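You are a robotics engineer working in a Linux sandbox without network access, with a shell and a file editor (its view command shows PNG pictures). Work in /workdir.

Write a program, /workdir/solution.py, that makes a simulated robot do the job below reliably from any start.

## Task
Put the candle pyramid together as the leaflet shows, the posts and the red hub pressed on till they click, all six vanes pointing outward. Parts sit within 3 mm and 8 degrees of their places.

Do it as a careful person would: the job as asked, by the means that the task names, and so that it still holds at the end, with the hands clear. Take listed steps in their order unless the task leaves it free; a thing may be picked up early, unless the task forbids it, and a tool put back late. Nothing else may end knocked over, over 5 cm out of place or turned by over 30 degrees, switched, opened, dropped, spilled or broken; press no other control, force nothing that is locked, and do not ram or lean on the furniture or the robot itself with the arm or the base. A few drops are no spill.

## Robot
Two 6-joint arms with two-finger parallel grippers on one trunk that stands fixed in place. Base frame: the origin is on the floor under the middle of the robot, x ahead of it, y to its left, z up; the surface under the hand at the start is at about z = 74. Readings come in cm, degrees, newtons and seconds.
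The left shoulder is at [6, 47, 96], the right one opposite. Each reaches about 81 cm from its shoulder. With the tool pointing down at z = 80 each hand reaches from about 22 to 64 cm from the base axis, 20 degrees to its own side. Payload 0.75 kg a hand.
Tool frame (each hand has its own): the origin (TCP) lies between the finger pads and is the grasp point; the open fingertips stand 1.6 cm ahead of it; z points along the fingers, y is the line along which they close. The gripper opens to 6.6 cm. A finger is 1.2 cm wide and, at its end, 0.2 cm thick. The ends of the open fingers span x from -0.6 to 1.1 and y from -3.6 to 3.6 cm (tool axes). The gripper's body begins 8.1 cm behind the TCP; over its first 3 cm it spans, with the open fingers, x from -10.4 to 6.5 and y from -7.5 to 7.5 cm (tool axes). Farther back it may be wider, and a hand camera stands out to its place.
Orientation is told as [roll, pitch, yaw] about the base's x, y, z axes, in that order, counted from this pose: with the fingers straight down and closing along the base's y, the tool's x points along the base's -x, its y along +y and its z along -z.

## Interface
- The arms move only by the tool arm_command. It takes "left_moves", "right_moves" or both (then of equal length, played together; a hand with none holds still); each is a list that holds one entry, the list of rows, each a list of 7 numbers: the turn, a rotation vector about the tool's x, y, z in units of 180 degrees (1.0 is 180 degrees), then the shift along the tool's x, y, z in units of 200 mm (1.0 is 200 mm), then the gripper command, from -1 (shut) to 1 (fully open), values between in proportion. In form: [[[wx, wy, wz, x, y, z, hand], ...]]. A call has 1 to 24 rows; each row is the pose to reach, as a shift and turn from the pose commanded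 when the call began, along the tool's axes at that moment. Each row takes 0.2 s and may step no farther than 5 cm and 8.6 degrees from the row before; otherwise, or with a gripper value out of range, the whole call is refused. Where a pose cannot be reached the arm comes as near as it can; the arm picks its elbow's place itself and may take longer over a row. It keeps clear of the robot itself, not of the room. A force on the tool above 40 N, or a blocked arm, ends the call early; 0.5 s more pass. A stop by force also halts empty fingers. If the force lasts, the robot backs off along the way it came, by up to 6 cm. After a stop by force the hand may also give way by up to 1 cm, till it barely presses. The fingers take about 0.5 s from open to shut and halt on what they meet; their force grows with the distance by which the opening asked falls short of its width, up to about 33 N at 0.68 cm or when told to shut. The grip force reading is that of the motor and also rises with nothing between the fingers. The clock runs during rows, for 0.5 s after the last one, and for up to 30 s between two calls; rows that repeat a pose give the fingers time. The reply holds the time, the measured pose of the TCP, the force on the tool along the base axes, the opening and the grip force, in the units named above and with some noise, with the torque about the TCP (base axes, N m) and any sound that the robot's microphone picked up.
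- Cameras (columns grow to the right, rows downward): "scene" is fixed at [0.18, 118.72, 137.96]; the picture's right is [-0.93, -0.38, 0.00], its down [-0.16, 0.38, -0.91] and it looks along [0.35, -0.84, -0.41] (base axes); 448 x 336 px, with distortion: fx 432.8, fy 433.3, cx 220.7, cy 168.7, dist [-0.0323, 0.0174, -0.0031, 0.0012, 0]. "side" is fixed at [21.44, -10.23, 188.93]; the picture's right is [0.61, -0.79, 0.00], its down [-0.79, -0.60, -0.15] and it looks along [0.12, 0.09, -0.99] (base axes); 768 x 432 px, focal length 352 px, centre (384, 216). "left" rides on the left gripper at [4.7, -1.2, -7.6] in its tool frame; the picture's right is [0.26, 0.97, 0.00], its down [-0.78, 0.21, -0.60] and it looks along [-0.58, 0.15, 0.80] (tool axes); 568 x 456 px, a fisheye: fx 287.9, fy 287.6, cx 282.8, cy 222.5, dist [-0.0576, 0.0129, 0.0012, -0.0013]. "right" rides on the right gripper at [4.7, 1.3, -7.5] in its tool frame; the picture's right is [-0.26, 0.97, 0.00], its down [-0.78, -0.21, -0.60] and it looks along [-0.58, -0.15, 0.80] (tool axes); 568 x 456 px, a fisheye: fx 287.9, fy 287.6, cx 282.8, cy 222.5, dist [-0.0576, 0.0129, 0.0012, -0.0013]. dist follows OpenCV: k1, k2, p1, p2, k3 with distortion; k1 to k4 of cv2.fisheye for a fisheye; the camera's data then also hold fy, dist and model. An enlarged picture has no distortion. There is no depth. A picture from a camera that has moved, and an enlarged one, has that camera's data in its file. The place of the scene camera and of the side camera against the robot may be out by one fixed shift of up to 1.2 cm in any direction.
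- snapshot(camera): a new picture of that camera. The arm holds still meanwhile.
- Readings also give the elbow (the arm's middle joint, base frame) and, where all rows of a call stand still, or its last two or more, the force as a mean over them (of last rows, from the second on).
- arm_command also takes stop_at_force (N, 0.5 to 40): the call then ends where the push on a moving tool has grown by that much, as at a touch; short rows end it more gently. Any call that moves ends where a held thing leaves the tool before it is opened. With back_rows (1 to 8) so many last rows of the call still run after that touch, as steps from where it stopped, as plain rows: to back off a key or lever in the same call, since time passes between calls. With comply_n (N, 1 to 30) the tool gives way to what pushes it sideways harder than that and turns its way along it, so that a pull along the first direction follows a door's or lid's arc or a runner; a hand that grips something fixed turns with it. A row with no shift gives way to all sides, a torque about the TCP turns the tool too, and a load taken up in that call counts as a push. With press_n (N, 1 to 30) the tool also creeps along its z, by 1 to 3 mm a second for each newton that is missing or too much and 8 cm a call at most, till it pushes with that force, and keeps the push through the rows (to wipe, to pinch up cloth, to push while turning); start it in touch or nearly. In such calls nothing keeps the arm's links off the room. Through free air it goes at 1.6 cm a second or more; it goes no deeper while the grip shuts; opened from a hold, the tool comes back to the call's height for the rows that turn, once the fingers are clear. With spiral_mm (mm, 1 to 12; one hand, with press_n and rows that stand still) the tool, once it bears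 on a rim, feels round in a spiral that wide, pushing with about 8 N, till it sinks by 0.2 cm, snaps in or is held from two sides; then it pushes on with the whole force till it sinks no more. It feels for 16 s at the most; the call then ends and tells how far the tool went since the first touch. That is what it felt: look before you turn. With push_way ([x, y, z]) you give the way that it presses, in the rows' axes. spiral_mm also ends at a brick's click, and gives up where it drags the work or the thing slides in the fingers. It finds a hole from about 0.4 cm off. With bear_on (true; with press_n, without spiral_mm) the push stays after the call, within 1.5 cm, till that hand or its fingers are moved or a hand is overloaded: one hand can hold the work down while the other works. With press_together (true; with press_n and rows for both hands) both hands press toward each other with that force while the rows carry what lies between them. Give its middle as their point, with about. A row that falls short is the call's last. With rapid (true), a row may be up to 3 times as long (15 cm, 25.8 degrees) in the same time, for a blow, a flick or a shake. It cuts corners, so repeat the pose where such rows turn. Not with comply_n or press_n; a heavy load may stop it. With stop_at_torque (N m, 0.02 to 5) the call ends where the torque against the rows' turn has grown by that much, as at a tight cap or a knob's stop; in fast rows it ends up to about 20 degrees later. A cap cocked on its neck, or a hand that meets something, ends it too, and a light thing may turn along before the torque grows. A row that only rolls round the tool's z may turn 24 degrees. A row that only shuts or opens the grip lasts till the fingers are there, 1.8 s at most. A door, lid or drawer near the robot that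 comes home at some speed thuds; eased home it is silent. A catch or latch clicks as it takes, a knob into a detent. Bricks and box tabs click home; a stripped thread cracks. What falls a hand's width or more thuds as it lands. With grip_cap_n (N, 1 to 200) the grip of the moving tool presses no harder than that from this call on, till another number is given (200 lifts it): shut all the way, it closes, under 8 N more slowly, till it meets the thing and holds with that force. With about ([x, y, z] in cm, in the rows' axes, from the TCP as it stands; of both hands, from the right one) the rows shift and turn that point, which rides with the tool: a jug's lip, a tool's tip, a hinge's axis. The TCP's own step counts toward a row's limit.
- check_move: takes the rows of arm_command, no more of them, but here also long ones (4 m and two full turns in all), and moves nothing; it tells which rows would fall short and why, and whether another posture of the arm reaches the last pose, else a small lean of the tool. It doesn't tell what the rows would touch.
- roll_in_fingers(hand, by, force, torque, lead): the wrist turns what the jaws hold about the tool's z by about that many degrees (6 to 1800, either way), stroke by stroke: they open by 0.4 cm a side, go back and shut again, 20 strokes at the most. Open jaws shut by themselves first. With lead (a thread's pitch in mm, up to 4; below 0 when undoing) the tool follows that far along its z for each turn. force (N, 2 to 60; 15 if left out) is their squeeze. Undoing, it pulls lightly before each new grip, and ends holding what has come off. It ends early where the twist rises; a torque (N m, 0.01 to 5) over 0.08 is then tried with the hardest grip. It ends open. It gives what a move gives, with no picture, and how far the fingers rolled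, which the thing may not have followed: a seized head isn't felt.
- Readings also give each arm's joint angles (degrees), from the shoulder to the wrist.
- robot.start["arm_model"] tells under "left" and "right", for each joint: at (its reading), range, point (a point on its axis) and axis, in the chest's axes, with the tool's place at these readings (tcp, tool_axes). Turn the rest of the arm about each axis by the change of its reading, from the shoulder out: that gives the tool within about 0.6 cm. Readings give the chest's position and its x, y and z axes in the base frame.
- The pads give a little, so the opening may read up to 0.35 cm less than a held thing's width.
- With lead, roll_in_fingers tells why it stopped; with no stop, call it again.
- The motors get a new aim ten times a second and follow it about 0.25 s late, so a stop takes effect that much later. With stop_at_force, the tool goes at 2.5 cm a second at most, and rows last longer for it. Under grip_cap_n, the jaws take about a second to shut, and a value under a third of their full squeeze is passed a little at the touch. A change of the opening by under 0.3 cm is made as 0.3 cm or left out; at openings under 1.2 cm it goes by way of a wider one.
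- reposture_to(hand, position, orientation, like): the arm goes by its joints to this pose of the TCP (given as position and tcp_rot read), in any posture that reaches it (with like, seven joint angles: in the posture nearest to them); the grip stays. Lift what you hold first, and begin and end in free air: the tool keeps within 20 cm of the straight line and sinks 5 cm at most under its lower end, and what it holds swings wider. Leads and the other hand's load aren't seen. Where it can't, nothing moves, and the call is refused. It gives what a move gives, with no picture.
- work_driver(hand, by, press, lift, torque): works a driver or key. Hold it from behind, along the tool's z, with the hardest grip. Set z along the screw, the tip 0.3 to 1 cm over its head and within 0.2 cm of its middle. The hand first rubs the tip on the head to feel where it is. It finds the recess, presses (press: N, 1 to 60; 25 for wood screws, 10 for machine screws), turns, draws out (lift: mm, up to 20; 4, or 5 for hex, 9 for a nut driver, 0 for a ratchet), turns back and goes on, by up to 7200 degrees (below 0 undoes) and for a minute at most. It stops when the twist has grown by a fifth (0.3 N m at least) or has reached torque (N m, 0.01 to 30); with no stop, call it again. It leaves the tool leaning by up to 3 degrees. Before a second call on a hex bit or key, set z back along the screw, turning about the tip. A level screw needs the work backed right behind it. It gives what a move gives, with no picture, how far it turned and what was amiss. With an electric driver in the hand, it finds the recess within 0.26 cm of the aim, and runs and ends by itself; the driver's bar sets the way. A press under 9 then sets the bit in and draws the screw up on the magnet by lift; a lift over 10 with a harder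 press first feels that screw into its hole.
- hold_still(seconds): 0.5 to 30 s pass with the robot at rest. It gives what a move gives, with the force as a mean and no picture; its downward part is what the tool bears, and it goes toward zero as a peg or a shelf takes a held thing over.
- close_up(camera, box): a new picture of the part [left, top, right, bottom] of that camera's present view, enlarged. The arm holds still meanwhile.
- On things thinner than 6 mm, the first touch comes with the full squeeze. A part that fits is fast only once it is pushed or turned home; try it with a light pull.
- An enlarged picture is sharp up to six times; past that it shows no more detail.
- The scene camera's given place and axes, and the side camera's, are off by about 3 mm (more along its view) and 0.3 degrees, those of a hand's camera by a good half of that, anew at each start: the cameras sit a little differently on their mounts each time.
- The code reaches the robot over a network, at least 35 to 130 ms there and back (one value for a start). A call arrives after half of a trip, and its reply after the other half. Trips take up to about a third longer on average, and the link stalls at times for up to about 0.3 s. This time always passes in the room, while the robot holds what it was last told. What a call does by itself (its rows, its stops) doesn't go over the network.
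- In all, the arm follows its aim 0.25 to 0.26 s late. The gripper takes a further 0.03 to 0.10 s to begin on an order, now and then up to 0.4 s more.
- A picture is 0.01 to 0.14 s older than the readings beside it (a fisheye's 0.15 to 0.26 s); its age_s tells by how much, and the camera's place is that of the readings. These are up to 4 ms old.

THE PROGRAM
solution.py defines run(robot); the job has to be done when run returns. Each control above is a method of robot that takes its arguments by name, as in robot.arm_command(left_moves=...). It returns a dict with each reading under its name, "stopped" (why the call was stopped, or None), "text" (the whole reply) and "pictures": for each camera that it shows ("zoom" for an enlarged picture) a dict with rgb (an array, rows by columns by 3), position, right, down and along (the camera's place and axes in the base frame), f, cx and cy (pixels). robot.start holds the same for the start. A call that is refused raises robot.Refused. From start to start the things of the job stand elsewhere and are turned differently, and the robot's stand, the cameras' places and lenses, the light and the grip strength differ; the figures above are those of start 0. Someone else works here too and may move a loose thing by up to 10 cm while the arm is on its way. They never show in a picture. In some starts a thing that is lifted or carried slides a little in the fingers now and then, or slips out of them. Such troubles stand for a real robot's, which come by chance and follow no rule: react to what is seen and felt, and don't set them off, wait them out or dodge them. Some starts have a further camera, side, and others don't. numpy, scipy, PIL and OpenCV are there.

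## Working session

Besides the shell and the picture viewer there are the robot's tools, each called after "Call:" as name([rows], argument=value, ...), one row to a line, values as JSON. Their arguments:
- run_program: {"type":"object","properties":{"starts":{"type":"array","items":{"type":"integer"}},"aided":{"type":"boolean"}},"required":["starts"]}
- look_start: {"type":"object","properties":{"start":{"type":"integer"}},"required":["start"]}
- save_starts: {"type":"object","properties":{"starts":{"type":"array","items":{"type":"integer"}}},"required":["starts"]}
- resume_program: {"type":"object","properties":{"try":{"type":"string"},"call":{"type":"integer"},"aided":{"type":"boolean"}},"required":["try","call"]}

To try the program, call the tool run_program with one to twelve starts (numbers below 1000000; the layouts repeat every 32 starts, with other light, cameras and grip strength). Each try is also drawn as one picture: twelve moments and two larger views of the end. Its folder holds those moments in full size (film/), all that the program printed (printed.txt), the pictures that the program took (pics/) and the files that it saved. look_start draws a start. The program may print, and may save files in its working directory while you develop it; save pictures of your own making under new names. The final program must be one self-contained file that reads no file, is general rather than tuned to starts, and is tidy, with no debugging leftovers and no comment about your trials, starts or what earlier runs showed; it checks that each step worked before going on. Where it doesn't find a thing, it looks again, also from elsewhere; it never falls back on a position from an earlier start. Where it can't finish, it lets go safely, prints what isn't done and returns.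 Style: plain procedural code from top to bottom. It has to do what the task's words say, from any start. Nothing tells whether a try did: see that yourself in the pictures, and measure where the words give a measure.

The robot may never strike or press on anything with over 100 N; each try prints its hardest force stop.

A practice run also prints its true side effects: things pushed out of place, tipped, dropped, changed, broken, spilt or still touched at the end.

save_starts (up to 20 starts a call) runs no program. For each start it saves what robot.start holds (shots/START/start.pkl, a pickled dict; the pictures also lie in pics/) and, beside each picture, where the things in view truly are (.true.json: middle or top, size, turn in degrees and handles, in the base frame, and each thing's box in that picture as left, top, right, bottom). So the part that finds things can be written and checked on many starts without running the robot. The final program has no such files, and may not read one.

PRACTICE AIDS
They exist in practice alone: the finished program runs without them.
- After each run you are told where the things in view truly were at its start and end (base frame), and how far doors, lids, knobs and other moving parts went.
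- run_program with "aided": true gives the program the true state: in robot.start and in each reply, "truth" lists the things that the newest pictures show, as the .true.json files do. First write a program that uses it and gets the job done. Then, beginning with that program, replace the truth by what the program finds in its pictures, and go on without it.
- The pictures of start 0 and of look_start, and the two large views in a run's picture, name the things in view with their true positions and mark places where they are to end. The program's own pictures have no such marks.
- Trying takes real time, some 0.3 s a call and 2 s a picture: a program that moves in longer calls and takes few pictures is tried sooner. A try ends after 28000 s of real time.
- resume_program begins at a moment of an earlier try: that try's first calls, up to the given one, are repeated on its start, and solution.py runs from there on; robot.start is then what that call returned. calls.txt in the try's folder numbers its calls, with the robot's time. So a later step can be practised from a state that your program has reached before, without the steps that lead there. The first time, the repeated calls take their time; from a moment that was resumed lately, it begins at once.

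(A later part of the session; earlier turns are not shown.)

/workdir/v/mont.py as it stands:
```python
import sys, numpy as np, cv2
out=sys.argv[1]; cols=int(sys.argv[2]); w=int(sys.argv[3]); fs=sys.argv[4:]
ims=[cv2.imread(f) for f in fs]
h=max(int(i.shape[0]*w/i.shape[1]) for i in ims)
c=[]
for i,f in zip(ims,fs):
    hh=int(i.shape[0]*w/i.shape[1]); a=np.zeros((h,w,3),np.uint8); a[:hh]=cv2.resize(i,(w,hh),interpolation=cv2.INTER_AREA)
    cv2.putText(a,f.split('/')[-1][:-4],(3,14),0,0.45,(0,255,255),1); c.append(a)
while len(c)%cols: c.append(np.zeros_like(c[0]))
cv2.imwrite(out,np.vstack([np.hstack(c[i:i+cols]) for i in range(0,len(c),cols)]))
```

View /workdir/v/a.png

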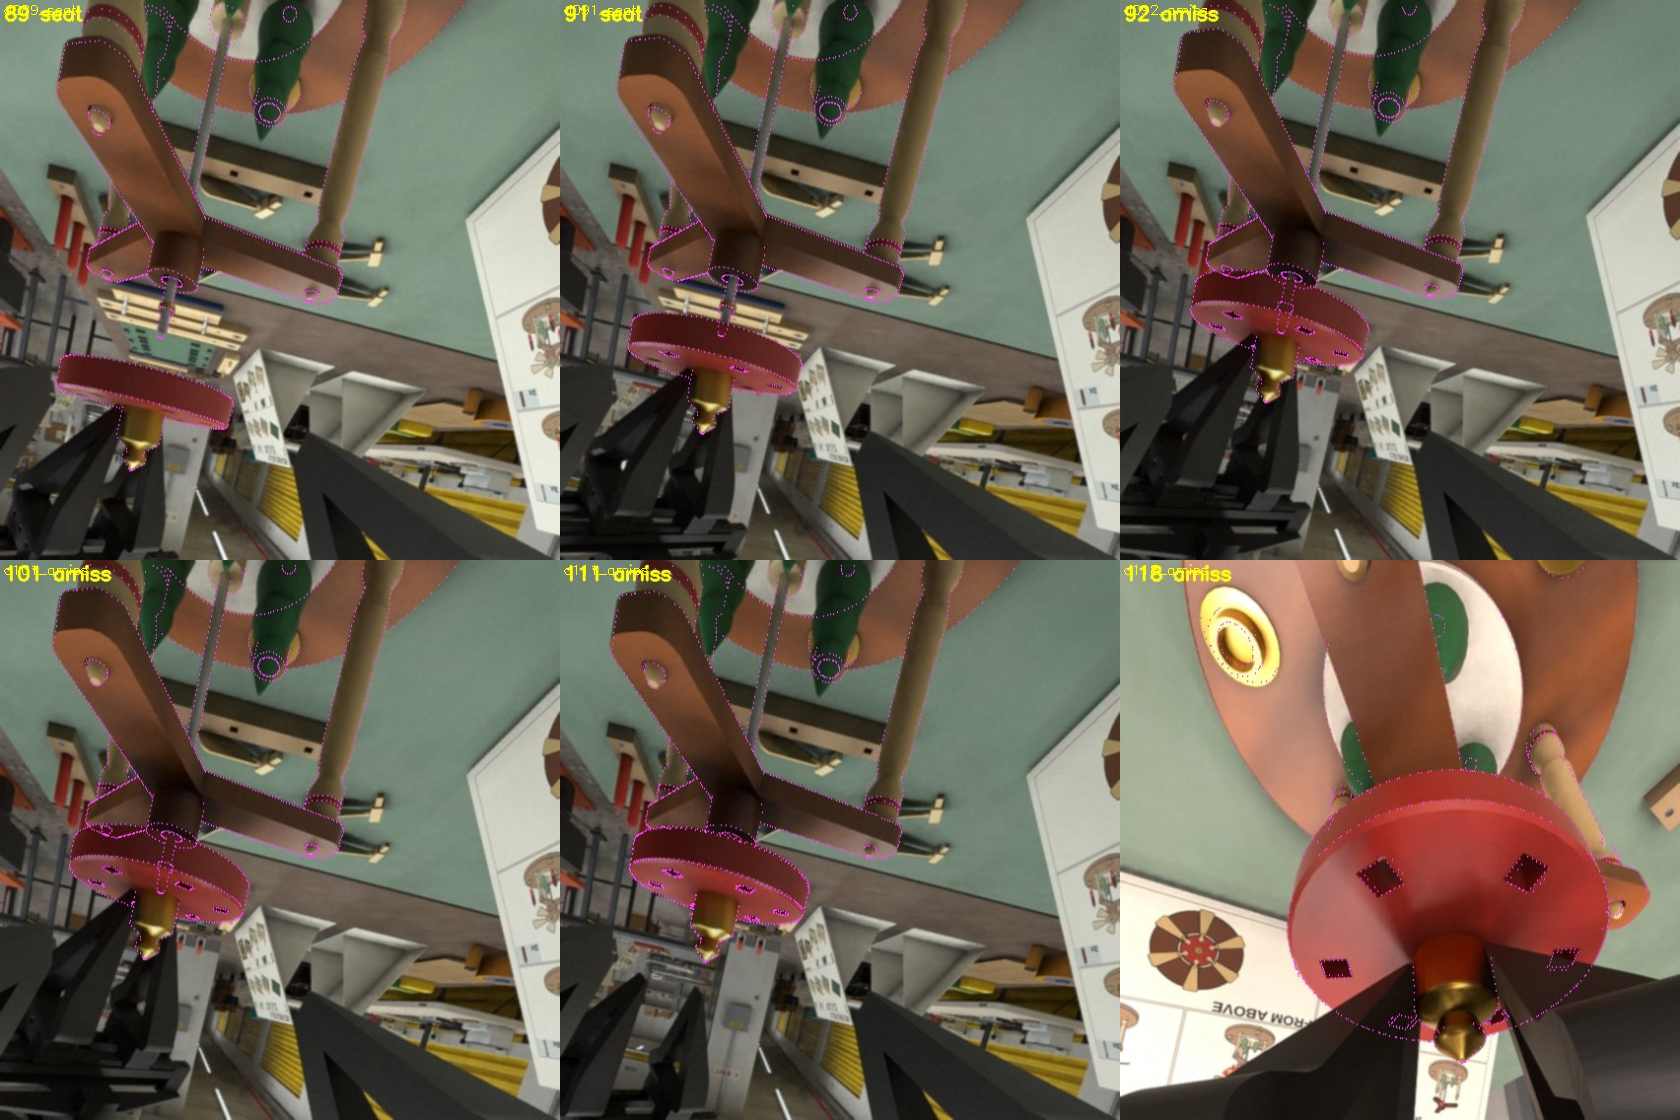

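```bash
cd /workdir/runs/053_start82; sed -n 395,426p calls.txt | cut -c1-200; grep -n -i "snap\|pop\|heard" calls.txt | head; ls; ls pics | head -3
```

```text
395 664.4 s arm_command
396 665.6 s arm_command
397 666.8 s arm_command
398 668.0 s arm_command
399 669.2 s arm_command
400 670.4 s arm_command
401 671.6 s arm_command
402 672.8 s arm_command
403 674.0 s arm_command
404 674.1 s close_up
405 675.6 s arm_command
406 676.9 s arm_command
407 679.0 s arm_command
408 679.1 s close_up
409 681.0 s arm_command
410 681.0 s close_up
411 682.7 s arm_command
412 682.8 s close_up
413 684.3 s arm_command
414 684.5 s close_up
415 686.1 s arm_command
416 686.2 s close_up
417 687.9 s arm_command
418 687.9 s close_up
419 689.6 s arm_command
420 689.7 s close_up
421 691.3 s arm_command
422 691.4 s close_up
423 693.1 s arm_command
424 693.2 s close_up
425 697.5 s arm_command
426 699.5 s arm_command
calls.txt
ck_104_191.7.pkl
ck_113_212.2.pkl
ck_136_236.9.pkl
ck_146_256.8.pkl
ck_166_284.7.pkl
ck_178_313.7.pkl
ck_188_331.4.pkl
ck_209_359.6.pkl
ck_219_393.6.pkl
ck_264_453.7.pkl
ck_272_472.3.pkl
ck_298_511.8.pkl
ck_308_530.7.pkl
ck_335_574.6.pkl
ck_345_592.3.pkl
ck_373_627.5.pkl
ck_385_646.8.pkl
ck_447_721.9.pkl
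ck_471_755.4.pkl
ck_489_789.0.pkl
ck_502_814.2.pkl
ck_532_850.1.pkl
ck_542_865.1.pkl
ck_555_888.4.pkl
ck_565_903.6.pkl
ck_589_936.3.pkl
ck_597_952.4.pkl
ck_611_986.0.pkl
ck_634_1021.2.pkl
ck_644_1045.4.pkl
ck_653_1064.5.pkl
ck_666_1090.3.pkl
ck_695_1131.8.pkl
ck_706_1160.8.pkl
ck_713_1174.8.pkl
ck_725_1202.4.pkl
ck_73_122.0.pkl
ck_748_1232.1.pkl
ck_762_1264.7.pkl
ck_772_1284.3.pkl
ck_783_1308.9.pkl
ck_809_1347.5.pkl
ck_819_1372.3.pkl
ck_81_164.6.pkl
ck_829_1390.8.pkl
ck_840_1415.7.pkl
ck_864_1451.0.pkl
ck_872_1470.9.pkl
ck_897_1505.0.pkl
ck_906_1524.6.pkl
ck_930_1559.3.pkl
ck_939_1585.2.pkl
ck_953_1614.2.pkl
ck_982_1653.8.pkl
d001_turntable.jpg
d002_turntable.jpg
d003_turntable.jpg
d004_seat.jpg
d005_seat.jpg
d006_seat.jpg
d007_seat.jpg
d008_amiss.jpg
d009_amiss.jpg
d010_amiss.jpg
d011_tree.jpg
d012_tree.jpg
d013_tree.jpg
d014_seat.jpg
d015_seat.jpg
d016_seat.jpg
d017_seat.jpg
d018_amiss.jpg
d019_amiss.jpg
d020_amiss.jpg
d021_tree.jpg
d022_tree.jpg
d023_tree.jpg
d024_seat.jpg
d025_seat.jpg
d026_seat.jpg
d027_seat.jpg
d028_amiss.jpg
d029_amiss.jpg
d030_amiss.jpg
d031_turntable.jpg
d032_turntable.jpg
d033_turntable.jpg
d034_tree.jpg
d035_tree.jpg
d036_tree.jpg
d037_seat.jpg
d038_seat.jpg
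d039_seat.jpg
d040_seat.jpg
d041_amiss.jpg
d042_amiss.jpg
d043_amiss.jpg
d044_post.jpg
d045_post.jpg
d046_post.jpg
d047_seat.jpg
d048_seat.jpg
d049_seat.jpg
d050_seat.jpg
d051_amiss.jpg
d052_seat.jpg
d053_seat.jpg
d054_amiss.jpg
d055_seat.jpg
d056_seat.jpg
d057_amiss.jpg
d058_post.jpg
d059_post.jpg
d060_post.jpg
d061_seat.jpg
d062_seat.jpg
d063_seat.jpg
d064_seat.jpg
d065_amiss.jpg
d066_post.jpg
d067_post.jpg
d068_post.jpg
d069_seat.jpg
d070_seat.jpg
d071_seat.jpg
d072_seat.jpg
d073_amiss.jpg
d074_crown.jpg
d075_crown.jpg
d076_crown.jpg
d077_seat.jpg
d078_seat.jpg
d079_seat.jpg
d080_seat.jpg
d081_seat.jpg
d082_seat.jpg
d083_amiss.jpg
d084_amiss.jpg
d085_hub.jpg
d086_hub.jpg
d087_hub.jpg
d088_seat.jpg
d089_seat.jpg
d090_seat.jpg
d091_seat.jpg
d092_amiss.jpg
d093_amiss.jpg
d094_amiss.jpg
d095_amiss.jpg
d096_amiss.jpg
d097_amiss.jpg
d098_amiss.jpg
d099_amiss.jpg
d100_amiss.jpg
d101_amiss.jpg
d102_amiss.jpg
d103_amiss.jpg
d104_amiss.jpg
d105_amiss.jpg
d106_amiss.jpg
d107_amiss.jpg
d108_amiss.jpg
d109_amiss.jpg
d110_amiss.jpg
d111_amiss.jpg
d112_hub.jpg
d113_hub.jpg
d114_amiss.jpg
d115_amiss.jpg
d116_amiss.jpg
d117_amiss.jpg
d118_amiss.jpg
d119_crown.jpg
d120_crown.jpg
d121_crown.jpg
d122_crown.jpg
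d123_hub.jpg
d124_hub.jpg
d125_amiss.jpg
d126_amiss.jpg
d127_amiss.jpg
d128_amiss.jpg
d129_amiss.jpg
d130_amiss.jpg
d131_amiss.jpg
d132_amiss.jpg
d133_amiss.jpg
d134_vane.jpg
d135_vane.jpg
d136_vane.jpg
d137_vane.jpg
d138_vane.jpg
d139_vane.jpg
d140_vane.jpg
d141_vane.jpg
d142_vane.jpg
d143_seat.jpg
d144_seat.jpg
d145_seat.jpg
d146_seat.jpg
d147_amiss.jpg
d148_amiss.jpg
d149_amiss.jpg
d150_vane.jpg
d151_vane.jpg
d152_vane.jpg
d153_vane.jpg
d154_vane.jpg
d155_vane.jpg
d156_seat.jpg
d157_seat.jpg
d158_seat.jpg
d159_seat.jpg
d160_amiss.jpg
d161_amiss.jpg
d162_amiss.jpg
d163_hub.jpg
d164_hub.jpg
d165_hub.jpg
d166_vane.jpg
d167_vane.jpg
d168_vane.jpg
d169_vane.jpg
d170_vane.jpg
d171_vane.jpg
d172_seat.jpg
d173_seat.jpg
d174_seat.jpg
d175_seat.jpg
d176_amiss.jpg
d177_amiss.jpg
d178_amiss.jpg
d179_hub.jpg
d180_hub.jpg
d181_hub.jpg
d182_vane.jpg
d183_vane.jpg
d184_vane.jpg
d185_vane.jpg
d186_vane.jpg
d187_vane.jpg
d188_seat.jpg
d189_seat.jpg
d190_seat.jpg
d191_seat.jpg
d192_amiss.jpg
d193_amiss.jpg
d194_amiss.jpg
d195_hub.jpg
d196_hub.jpg
d197_hub.jpg
d198_vane.jpg
d199_vane.jpg
d200_vane.jpg
d201_vane.jpg
d202_vane.jpg
d203_vane.jpg
d204_seat.jpg
d205_seat.jpg
d206_seat.jpg
d207_seat.jpg
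d208_amiss.jpg
d209_amiss.jpg
d210_amiss.jpg
d211_hub.jpg
d212_hub.jpg
d213_hub.jpg
d214_vane.jpg
d215_vane.jpg
d216_vane.jpg
d217_vane.jpg
d218_vane.jpg
d219_vane.jpg
d220_seat.jpg
d221_seat.jpg
d222_seat.jpg
d223_seat.jpg
d224_amiss.jpg
d225_amiss.jpg
d226_amiss.jpg
d227_candle.jpg
d228_candle.jpg
d229_candle.jpg
d230_seat.jpg
d231_seat.jpg
d232_seat.jpg
d233_seat.jpg
d234_amiss.jpg
d235_amiss.jpg
d236_amiss.jpg
d237_candle.jpg
d238_candle.jpg
d239_candle.jpg
d240_seat.jpg
d241_seat.jpg
d242_seat.jpg
d243_seat.jpg
d244_amiss.jpg
d245_amiss.jpg
d246_amiss.jpg
d247_candle.jpg
d248_candle.jpg
d249_candle.jpg
d250_candle.jpg
d251_candle.jpg
d252_candle.jpg
d253_seat.jpg
d254_seat.jpg
d255_seat.jpg
d256_seat.jpg
d257_amiss.jpg
d258_amiss.jpg
d259_amiss.jpg
d260_base.jpg
d261_turntable.jpg
d262_tree.jpg
d263_tree.jpg
d264_tree.jpg
d265_post.jpg
d266_post.jpg
d267_post.jpg
d268_crown.jpg
d269_hub.jpg
d270_vane.jpg
d271_vane.jpg
d272_vane.jpg
d273_vane.jpg
d274_vane.jpg
d275_vane.jpg
d276_candle.jpg
d277_candle.jpg
d278_candle.jpg
film
film.png
log.txt
looks.txt
pics
printed.txt
solution.py
000_left.json
000_left.png
000_right.json
```

```bash
cd /workdir; cat runs/0[2-5]*/log.txt | grep heard | awk '{print $3, $NF}' | sort | uniq -c; grep -l "click" runs/0[3-5]*/printed.txt; grep -h "press_again" runs/0[45]*/log.txt | head -20; cd runs/053_start117; ls d15[23]* d16[01]* d18[23]* d25[345]* d26[56]* d295*; python3 ../../v/mont.py /workdir/v/a.png 3 560 d153_vane.jpg d176_vane.jpg d183_vane.jpg d254_vane.jpg d255_vane.jpg d265_vane.jpg d253_vane.jpg d277_vane.jpg d295_vane.jpg; W=200 ../../v/L 053_start117 731 749
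```

```text
     32 arm_command pop']
    328 arm_command snap']
     11 arm_command thud']
runs/030_start0/printed.txt
runs/030_start1/printed.txt
runs/030_start3/printed.txt
runs/030_start5/printed.txt
runs/032_start14/printed.txt
runs/032_start3/printed.txt
runs/032_start33/printed.txt
runs/039_start21/printed.txt
runs/039_start24/printed.txt
runs/039_start26/printed.txt
runs/053_start82/printed.txt
[295 507s] press_again missing 0 (39s)
[362 665s] press_again missing 0 (49s)
[256 456s] press_again missing 0 (32s)
[415 800s] press_again missing 0 (37s)
[471 755s] press_again missing 2 (79s)
[471 755s] press_again missing 2 (0s)
[489 789s] press_again missing 2 (78s)
[502 814s] press_again missing 2 (50s)
[532 850s] press_again missing 2 (102s)
[375 676s] press_again missing 0 (43s)
[318 560s] press_again missing 0 (36s)
d152_vane.jpg
d153_vane.jpg
d160_vane.jpg
d161_vane.jpg
d182_vane.jpg
d183_vane.jpg
d253_vane.jpg
d254_vane.jpg
d255_vane.jpg
d265_vane.jpg
d266_vane.jpg
d295_vane.jpg
[731 1293s]   d195 amiss vane 0.57/374 0.80/188 [10. 13.] h 1 lean 2.4
[731 1293s] sits_well vane True (3s)
[731 1293s] place vane True open [2.5, 6.6] clicks 4 (88s)
[731 1293s] next_way == vane cost 14.3 drag by 0 right [-4.33 -2.5   0.  ] (4s)
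[733 1306s]   d196 fit vane r 0.77 n214 turn [-1.2 -2.4 -0. ] shift [0.08 0.1  0.04] 0.1s
[735 1308s]   d197 fit vane r 0.73 n362 turn [-0.1 -0.   0.2] shift [ 0.    0.03 -0.03] 0.2s
[737 1311s]   settle [ -1. -15.   3.] [-6. -2.  4.] -> [ 0. -5.  4.] [-3. -0.  3.]
[740 1319s] drag vane False open [2.5, 0.0] clicks 4 (46s)
[749 1342s]   d198 fit base r 0.69 n1002 turn [-0.2 -0.2 -0.1] shift [ 0.09 -0.08  0.02] 0.4s
[749 1342s]   d199 fit turntable r 0.77 n630 turn [-0.1 -0.3 12.2] shift [ 0.   -0.01 -0.  ] 2.3s
[749 1342s]   d200 fit tree r 0.65 n159 turn [-0.4  0.3  0. ] shift [-0.05 -0.01 -0.01] 0.1s
[749 1342s]   d201 fit tree r 0.70 n78 turn [ 0.  -0.7  0. ] shift [ 0.18  0.07 -0.13] 0.0s
[749 1342s]   d202 fit tree r 0.49 n35 turn [ 0.6 -0.8 -0. ] shift [-0.12 -0.02 -0.13] 0.0s
[749 1342s]   d203 fit post r 0.81 n187 turn [-0.8 -0.4  0. ] shift [-0.05  0.06  0.18] 0.1s
[749 1342s]   d204 fit post r 0.75 n398 turn [-0.2 -0.2 -0. ] shift [-0.05  0.04  0.11] 0.1s
[749 1342s]   d205 fit crown r 0.79 n338 turn [1.3 2.8 0.2] shift [-0.13  0.11  0.  ] 0.1s
[749 1342s]   d206 fit hub r 0.62 n745 turn [  1.2  -2.1 173.7] shift [-0.06  0.03  0.05] 2.4s
[749 1342s]   d207 fit vane r 0.56 n361 turn [2.  1.5 0.3] shift [ 0.06 -0.04 -0.03] 0.1s
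[749 1342s]   d208 fit vane r 0.53 n488 turn [ 5.4 -3.6  0.3] shift [0.29 0.08 0.04] 0.2s
[749 1342s]   d209 fit vane r 0.78 n369 turn [ 2.3 -1.   0.2] shift [ 0.   -0.09 -0.03] 0.1s
[749 1342s] take_stock False views 4 leaf wide wide wide long long vane? cand cand cand (3s)
```

View /workdir/v/a.png

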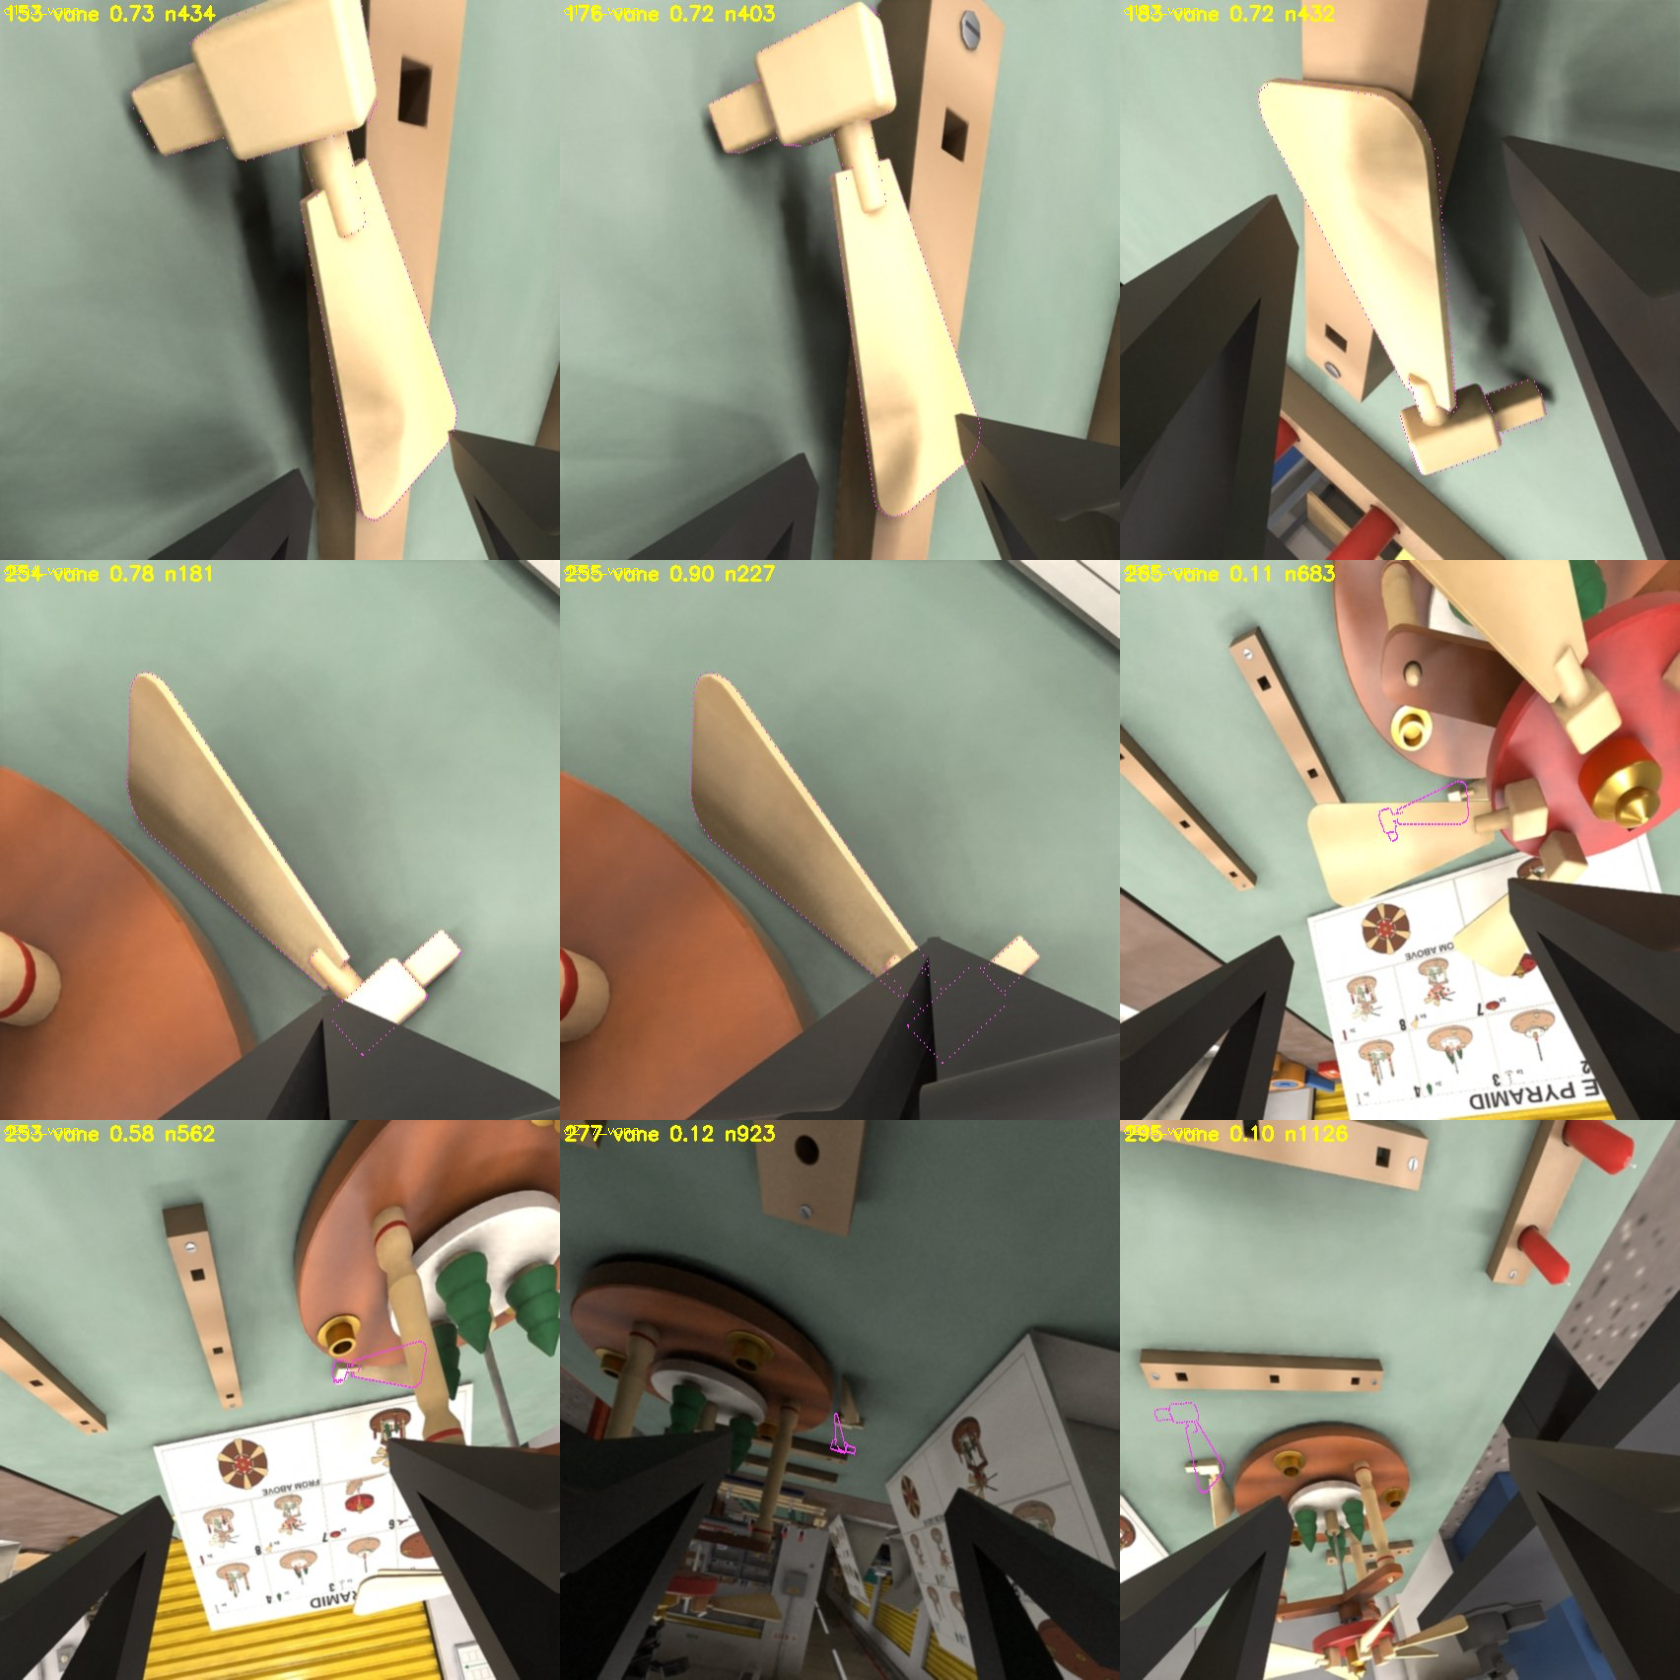

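```bash
cd /workdir; cat src/i2_find.py src/i_see.py; sed -n '/^def tour/,/^def /p;/^def take_stock/,/^def /p' src/n_survey.py
```

```text
# ------------------------------------------------------ finding parts on the table

CELL, LAYER = 0.3, 0.45
FIELD_CORNER, FIELD_SIZE = np.array([12.0, -72.0]), (20, 280, 450)
FIELD_PAINTS = range(7)


def leaning(*tilts):
    return [turn(tilt * EY) for tilt in tilts]


# How many to look for, the main paint, the ways in which it may lie, its turns about the vertical,
# and how far above the table it may rest.
LYING = {
    "leaflet": (1, "white", leaning(0), range(-30, 31, 3), [0]),
    "wide rack": (5, "rack", leaning(0), range(0, 180, 5), [0]),
    "long rack": (2, "rack", leaning(0), range(0, 180, 5), [0]),
    "turntable": (1, "white", leaning(0, 20, 107), range(0, 360, 15), [0.2, 2.4]),
    "tree": (3, "green", leaning(0, 80, 102), range(0, 360, 20), [0, 1.2, 2.4]),
    "post": (3, "wood", leaning(0, 10, 80, 90), range(0, 360, 8), [0.2, 2.4]),
    "crown": (1, "brown", leaning(0) + [turn(tilt * EY) @ turn(a * EZ) for tilt in (12, 165) for a in (0, 60)],
              range(0, 360, 10), [0, 2.4]),
    "hub": (1, "red", leaning(0, 20, 143, 180), range(0, 360, 30), [0, 2.4]),
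    "vane": (6, "wood", [R @ turn(roll * EX) for R in leaning(-13, 0, 13) for roll in range(-180, 180, 26)],
             range(0, 360, 12), [0, 0.9, 2.4]),
    "vane head": (1, "wood", leaning(90), range(0, 360, 12), [0]),
    "candle": (3, "red", leaning(0, 75, 90, 105), range(0, 360, 15), [0, 2.4]),
}
RACKS = ("wide rack", "long rack")
LEAST_SCORE = {"leaflet": 0.42, "wide rack": 0.35, "long rack": 0.35, "turntable": 0.42, "tree": 0.42, "post": 0.38,
               "crown": 0.55, "hub": 0.5, "vane": 0.54, "vane head": 0.5, "candle": 0.61}


def mask_fingers(view):
    for corners in finger_corners(view.opening):
        cv2.fillConvexPoly(view.blind, cv2.convexHull(project(view, apply(view.tool, corners)).astype(np.int32)), 1)


def paint_field(views, floor):
    """For each cell of the room over a floor, and each paint, how well the views agree that it has that paint."""
    sums = np.zeros(FIELD_SIZE + (8,), np.float32)
    for view in views:
        seen = 1 - cv2.resize(view.blind, None, fx=0.5, fy=0.5, interpolation=cv2.INTER_AREA).astype(np.float32)
        maps = np.stack([image * seen for image in paint_maps(view, FIELD_PAINTS)] + [seen], -1)
        to_pixels = np.array([[view.f, 0, view.centre[0] - 0.5], [0, view.f, view.centre[1] - 0.5], [0, 0, 2]]) @ view.pose[:3, :3].T
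        cells = np.stack(np.meshgrid(*map(np.arange, FIELD_SIZE[1:]), indexing="ij"), -1) * CELL + FIELD_CORNER
        local = np.dstack([cells, np.full(FIELD_SIZE[1:], floor)]) - view.pose[:3, 3]
        weight = (np.clip((75 - norm(local, axis=2)) / 30, 0, 1) * (local @ view.pose[:3, 2] > 10)).astype(np.float32)
        for k, layer in enumerate(sums):
            H = to_pixels @ np.column_stack([CELL * EY, CELL * EX, np.r_[FIELD_CORNER, floor + k * LAYER] - view.pose[:3, 3]])
            layer += weight[..., None] * cv2.warpPerspective(maps, H, FIELD_SIZE[:0:-1], flags=cv2.INTER_LINEAR | cv2.WARP_INVERSE_MAP)
    sums /= sums[..., 7:] + 0.3
    return np.moveaxis(sums, -1, 0)


def probes(kind, R, lift):
    """Points in and beside a part that rests in an attitude, with their paints and weights, and the part's pose."""
    T = frame(-R @ MIDDLES[kind], R)
    T = shifted(T, (lift - apply(T, SOLIDS[kind].corners)[:, 2].min()) * EZ)
    S, eye = placed(SHAPES[kind], T), 500 * EZ
    edges = S.edges[S.edges[:, 13] < 2]
    inner = np.vstack([np.c_[edges[:, :3] - 0.17 * (edges[:, 6:9] + edges[:, 9:12]), edges[:, 12]], S.flanks[:, [0, 1, 2, 8]]])
    rows = outline(S, eye)
    outer = np.c_[rows[:, :3] + 0.6 * unit(rows[:, 6:9] * [1, 1, 0]), rows[:, 9]][rows[:, 10] == 0]
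    outer = outer[~hidden(outer[:, :3] - 30 * EZ, eye, S.pieces)]
    groups = []
    for points, count, weight in ((inner, 40, 1), (outer, 24, -0.6)):
        points = points[(points[:, 2] < (FIELD_SIZE[0] - 1) * LAYER) & (points[:, 3] < len(FIELD_PAINTS))]
        points = points[np.unique((points[:, :3] / 0.4).round(), axis=0, return_index=True)[1]]
        if len(points):
            chosen = np.random.default_rng(0).permutation(np.linspace(0, len(points) - 1, count).astype(int))
            groups.append(np.c_[points[chosen], np.full(count, weight / count)])
    return np.vstack(groups), T


def mat_of(field):
    """The corners of the mat."""
    bare = cv2.morphologyEx((field[PAINTS.index("mat"), 0] > 0.5).astype(np.uint8), cv2.MORPH_OPEN, np.ones((9, 9)))
    cells = np.argwhere(bare)
    return FIELD_CORNER + CELL * np.array([cells.min(0), cells.max(0)])


def stands(T):
    return T[2, 2] > 0.995


def proposals(world, field, kind):
    """Poses in which a part would fill cells of its paint and have none beside it, the best first."""
    _, paint, attitudes, yaws, lifts = LYING[kind]
    likely = cv2.dilate(field[PAINTS.index(paint)].max(0), np.ones((3, 3)))
    for part in world.parts:
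        if is_loose(part) and not part.lost and LYING[part.kind][1] == paint:
            for corners in SOLIDS[part.kind].bodies:
                cells = (apply(part.pose, corners)[:, :2] - FIELD_CORNER) / CELL
                cv2.fillConvexPoly(likely, cv2.convexHull(cells[:, ::-1].round().astype(np.int32)), 0)
    seeds = np.argwhere(likely[::2, ::2] > 0.55) * 2
    places = FIELD_CORNER + CELL * seeds
    seeds = seeds[(places > world.mat[0] - 3).all(1) & (places < world.mat[1] + [20, 3]).all(1)]
    if kind == "vane head":
        seeds = seeds[abs(FIELD_CORNER[1] + CELL * seeds[:, 1:] - world.mat[:, 1]).min(1) < 2.5]
    strides, flat, found = np.array(field.strides) // field.itemsize, field.ravel("K"), []
    for R in attitudes:
        for lift in lifts:
            points, T = probes(kind, R, lift)
            usual = stands(R) and lift == lifts[0]
            for yaw in yaws[:1] if kind in ROUND and stands(R) else yaws:
                cells = (apply(spin(yaw * EZ), points[:, :3]) / [CELL, CELL, LAYER]).round().astype(int)
                offsets = np.c_[points[:, 3].astype(int), cells[:, [2, 0, 1]]] @ strides
                spots = seeds[flat.take(seeds @ strides[2:] + offsets[:8, None], mode="clip").mean(0) > 0.4]
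                scores = points[:, 4] @ flat.take(spots @ strides[2:] + offsets[:, None], mode="clip")
                for k in np.argsort(-scores)[:40 if usual else 12]:
                    found.append((scores[k] + 0.1 * usual, spots[k], yaw, T))
    found.sort(key=lambda entry: -entry[0])
    return np.array([frame([*(FIELD_CORNER + spot * CELL), world.table], turn(yaw * EZ)) @ T
                     for score, spot, yaw, T in found[:6000] if score > 0.25]).reshape(-1, 4, 4)


def overlaps(kind, T, parts):
    """Whether a part in this pose would reach deep into one of the parts."""
    cloud = apply(T, SOLIDS[kind].cloud).astype(np.float32)
    for part in parts:
        planes, local = SOLIDS[part.kind].planes, apply(inv(pose_of(part)), cloud[::3])
        if norm(local.mean(0)) < 35:
            depth = (planes[..., :3] @ local.T + planes[..., 3:]).max(1).min(0)
            if (depth < (0.4 if part.kind == kind else -0.2)).mean() > (0.03 if kind in RACKS and part.kind in RACKS else 0.35):
                return True
    return False


def best_fit(world, views, kind, starts, known):
    """The best fit of a part, from several starting poses, to the nearest views."""
    middle, spot = MIDDLES[kind], apply(starts[0], MIDDLES[kind])
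    views = [view for view in views if kind == "leaflet" or in_sight(view, project(view, spot))]
    views = sorted(views, key=lambda view: norm(view.pose[:3, 3] - spot))[:8]
    others = np.concatenate([np.zeros((0, SIDES + 4, 4))] + [SOLIDS[p.kind].planes @ inv(pose_of(p)) for p in known
                                                            if norm(pose_of(p)[:3, 3] - spot) < 16])
    slack = (10, 10, 10, 0.7, 0.7, 0.7) if kind in STEPS else (0.1, 0.1, 5, 1, 1, 0.05)

    def fitted(T):
        return fit(views, [guess(SHAPES[kind], T, slack, middle, others)], (12, 8, 5, 3, 2), most=250)

    fits = [fitted(T) for T in starts]
    best = max(fits, key=lambda g: g.score)
    if kind == "vane":
        fits.append(fitted(best.pose @ frame(2.36 * EZ) @ spin(180 * EX)))
    if kind in ("post", "candle", "crown") and best.pose[2, 2] ** 2 > 0.9:
        upright = probes(kind, np.eye(3), LYING[kind][4][0])[1]
        R = turn(bearing_of(best.pose[:3, 0]) * EZ)
        fits.append(fitted(frame([*apply(best.pose, middle)[:2], world.table], R) @ upright))
    return max(fits, key=lambda g: g.score + 0.03 * stands(g.pose))


def find(world, views, field, kind, count):
    """Fits of up to so many parts of a kind that are not among the known ones."""
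    known, least = [part for part in world.parts if not part.lost], LEAST_SCORE[kind]
    poses, middle = proposals(world, field, kind), MIDDLES[kind]
    marks = np.array([middle, middle + 3 * EZ] + [middle + 3 * EX] * (kind not in ROUND))
    found, tries = [], 2 * count + 6
    while len(poses) and tries and sum(g.score > least + 0.05 for g in found) < count:
        places = marks @ poses[:, :3, :3].transpose(0, 2, 1) + poses[:, None, :3, 3]
        near, starts = norm((places[:, 0] - places[0, 0])[:, :2], axis=1) < 2, []
        for k in [0, *np.flatnonzero(near & (poses[:, 2, 2] > 0.995))[:1], *np.flatnonzero(near)]:
            if len(starts) < 4 and all(norm(places[k] - places[j], axis=1).max() > 1.6 for j in starts):
                starts.append(k)
        starts, poses = poses[starts], poses[~near]
        if not overlaps(kind, starts[0], known):
            best, tries = best_fit(world, views, kind, starts, known), tries - 1
            if best.score > least and best.views > 2 and not overlaps(kind, best.pose, known):
                found.append(best)
                known.append(new_part(kind, best.pose))
    return sorted(found, key=lambda g: -g.score)[:count]


def new_part(kind, pose):
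    return Record(kind=kind, pose=pose, parent=None, holder=None, lost=False, pressed=0, failures=0)


# ------------------------------------------------------- seeing known parts

SYMMETRY = {"base": 120, "turntable": 120, "crown": 120, "hub": 60}
ROUND = ("turntable", "tree", "post", "hub", "candle")
HOLD_SLACK = (3, 10, 3, 0.4, 0.15, 0.4)
# A seated vane's blade has play, so from near by its head alone tells how the hub stands.
STEADY = {**SHAPES, "vane": shape([SHAPES["vane"].edges[SHAPES["vane"].edges[:, 0] < 1]], [], SHAPES["vane"].pieces)}


def blockers(world, views, shown):
    """The pieces of the hands and of other things that may hide the shown parts from the views."""
    things = [(hand_solid(round(arm.opening, 1)), arm.pose, 2 if any(v.arm is arm for v in views) else None)
              for arm in world.arms.values()]
    things += [(SOLIDS[p.kind], pose_of(p), None) for p in world.parts if p not in shown]
    target, pieces = corners_of(*shown), [np.zeros((0, SIDES + 4, 4))]
    for body, T, count in things:
        for view in views:
            box, pixels = project(view, target), project(view, apply(T, body.corners))
            if np.all(pixels.max(0) > box.min(0) - 20) and np.all(pixels.min(0) < box.max(0) + 20):
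                pieces.append(body.planes[:count] @ inv(T))
                break
    return np.concatenate(pieces)


def corners_of(*parts):
    return np.vstack([apply(pose_of(part), SOLIDS[part.kind].corners) for part in parts])


def look_at(arm, *parts):
    return look(arm, corners_of(*parts), 25)


def best_spin(views, S, T, others, widest):
    """T turned about its z to where the holes, and whatever else is not round, fit best."""
    radial = abs((S.edges[:, :2] * S.edges[:, 3:5]).sum(1)) > 0.02 * norm(S.edges[:, :2], axis=1)
    marks = shape([S.edges[radial]], [S.flanks[norm(S.flanks[:, :2], axis=1) > 1]], S.pieces)
    angles = np.arange(-widest, widest + 1, 10)
    tries = [fit(views, [guess(marks, T @ spin(a * EZ), (0.1, 0.1, 8, 0.03, 0.03, 0.03), ORIGIN, others, T[:3, :3])], (11, 4))
             for a in angles]
    return tries[np.argmax([(t.agree - 0.4).sum() - abs(a) / 60 for t, a in zip(tries, angles)])].pose


def guess_for(world, views, part, slack, shapes=STEADY):
    """A part in its believed pose, with those that stand on it."""
    standing = [p for p in world.parts if p.parent is part]
    S = joined(SHAPES["vane head" if hangs(part) else part.kind], *[placed(shapes[p.kind], p.seat) for p in standing])
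    axes = part.holder.pose[:3, :3] if part.holder else np.eye(3)
    others = blockers(world, views, [part] + standing)
    return guess(S, pose_of(part), slack, MIDDLES[part.kind], others, axes, not is_loose(part))


def restarted(g, T):
    return Record(**{**vars(g), "pose": T, "expected": T})


def refit(world, views, part, slack, search=0.0, widest=0, shapes=STEADY):
    """Fits a part near its believed pose. It may lie as far off as search, and be turned about its z by widest."""
    best = fit(views, [guess_for(world, views, part, slack, shapes)])
    if search:
        start = slide(views[0], best.shape, best.expected, search, best.others)
        if norm(apply(start, best.pivot) - apply(best.pose, best.pivot)) > 0.1:
            found = fit(views, [restarted(best, start)])
            best = found if found.score > best.score + 0.02 else best
        for twist in world.chance.normal(0, np.minimum(slack, [5, 5, 5, 0.3, 0.3, 0.3]), (8, 6)):
            if best.score < 0.4 and best.count > 20 and not widest:
                found = fit(views, [restarted(best, nudged(start, twist, apply(start, best.pivot)))])
                best = found if found.score > best.score + 0.12 else best
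    if widest:
        widest = widest if riders(world, part) else min(widest, SYMMETRY[part.kind] // 2)
        start = best_spin(views, best.shape, best.pose if search else best.expected, best.others, widest)
        if norm(turn_of(inv(start) @ best.pose)) > 2:
            best = fit(views, [restarted(best, start)], (8, 5, 3, 2))
    best.sure = best.score > 0.25 and best.count > 20
    return best


def see_hold(world, arm, views):
    """Measures how the part lies in the fingers, where it may have swung round. Returns whether it was seen."""
    best = refit(world, views, arm.load, HOLD_SLACK, 0.8)
    if best.score < 0.4:
        for swung in (15, -15, 30, -30, 45, -45, 60, -60, 75, -75, 90, -90):
            start = nudged(best.expected, np.r_[swung * arm.pose[:3, 1], ORIGIN], apply(arm.pose, 0.5 * EZ))
            found = fit(views, [restarted(best, start)])
            if found.score > max(best.score + 0.1, 0.4) and found.count > 40:
                best, found.sure = found, True
    if best.sure:
        arm.load.grip = inv(arm.pose) @ best.pose
    return best.sure


def believe(world, part, T):
    """Takes over a part's pose as seen; a seated part moves the base along."""
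    if part.holder:
        part.grip = inv(part.holder.pose) @ T
    elif is_loose(part):
        part.pose = T
    else:
        base, old = first_of(world, "base"), pose_of(part)
        base.pose = shifted(base.pose, (T - old)[:3, 3] * [1, 1, 0])
        turn_in_mind(part, turn_of(inv(old) @ T)[2] * (part.kind in SYMMETRY))


def turn_in_mind(part, by):
    if part.kind == "base":
        part.pose = part.pose @ spin(by * EZ)
    else:
        part.seat = part.seat @ spin(by * EZ)


def motion_of(kind, old, new):
    """What takes a part from the old pose to the new, leaving out a round part's turn about its axis."""
    R = align(old[:3, 2], new[:3, 2]) if kind in ROUND else new[:3, :3] @ old[:3, :3].T
    return frame(new[:3, 3] - R @ old[:3, 3], R)
def tour(world, arm, points, count, distances, ways, framed=None):
    """Takes pictures of the points from many sides, keeping above the height that a missing part may have."""
    world.unknown = max([np.ptp(SOLIDS[kind].corners, axis=0).max() + 1.5 for kind in STEPS if missing(world, kind)], default=0)
    if not other_arm(world, arm).load:
        park(world, other_arm(world, arm))
    stops, views = lookouts(world, arm, points, count, distances, ways), []
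    while stops:
        q = stops.pop(np.argmin([travel(arm, arm.q, stop) for stop in stops]))
        if go(world, arm, q, None if arm.load else FULL_OPENING):
            views.append(look(arm, framed))
            mask_fingers(views[-1])
    world.unknown = 0
    return views


def balance_white(arm, views):
def take_stock(world, views):
    """Adds the things that the views show and that are not yet known. Returns whether all are known."""
    field = paint_field(views, world.table)
    if len(world.parts) == 1:
        note_fixtures(world, views, field)
    for kind, in_view in [*zip(STEPS, STEPS), ("vane", "vane head")]:
        lost = [part for part in world.parts if part.kind == kind and part.lost and is_loose(part)]
        for found in find(world, views, field, in_view, missing(world, kind)) if missing(world, kind) else []:
            if lost:
                lost.sort(key=lambda part: norm(part.pose[:3, 3] - found.pose[:3, 3]))
                part = lost.pop(0)
                part.pose, part.lost = found.pose, False
            else:
                world.parts.append(new_part(kind, found.pose))
    return not any(missing(world, kind) for kind in STEPS)


def survey(world):
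```

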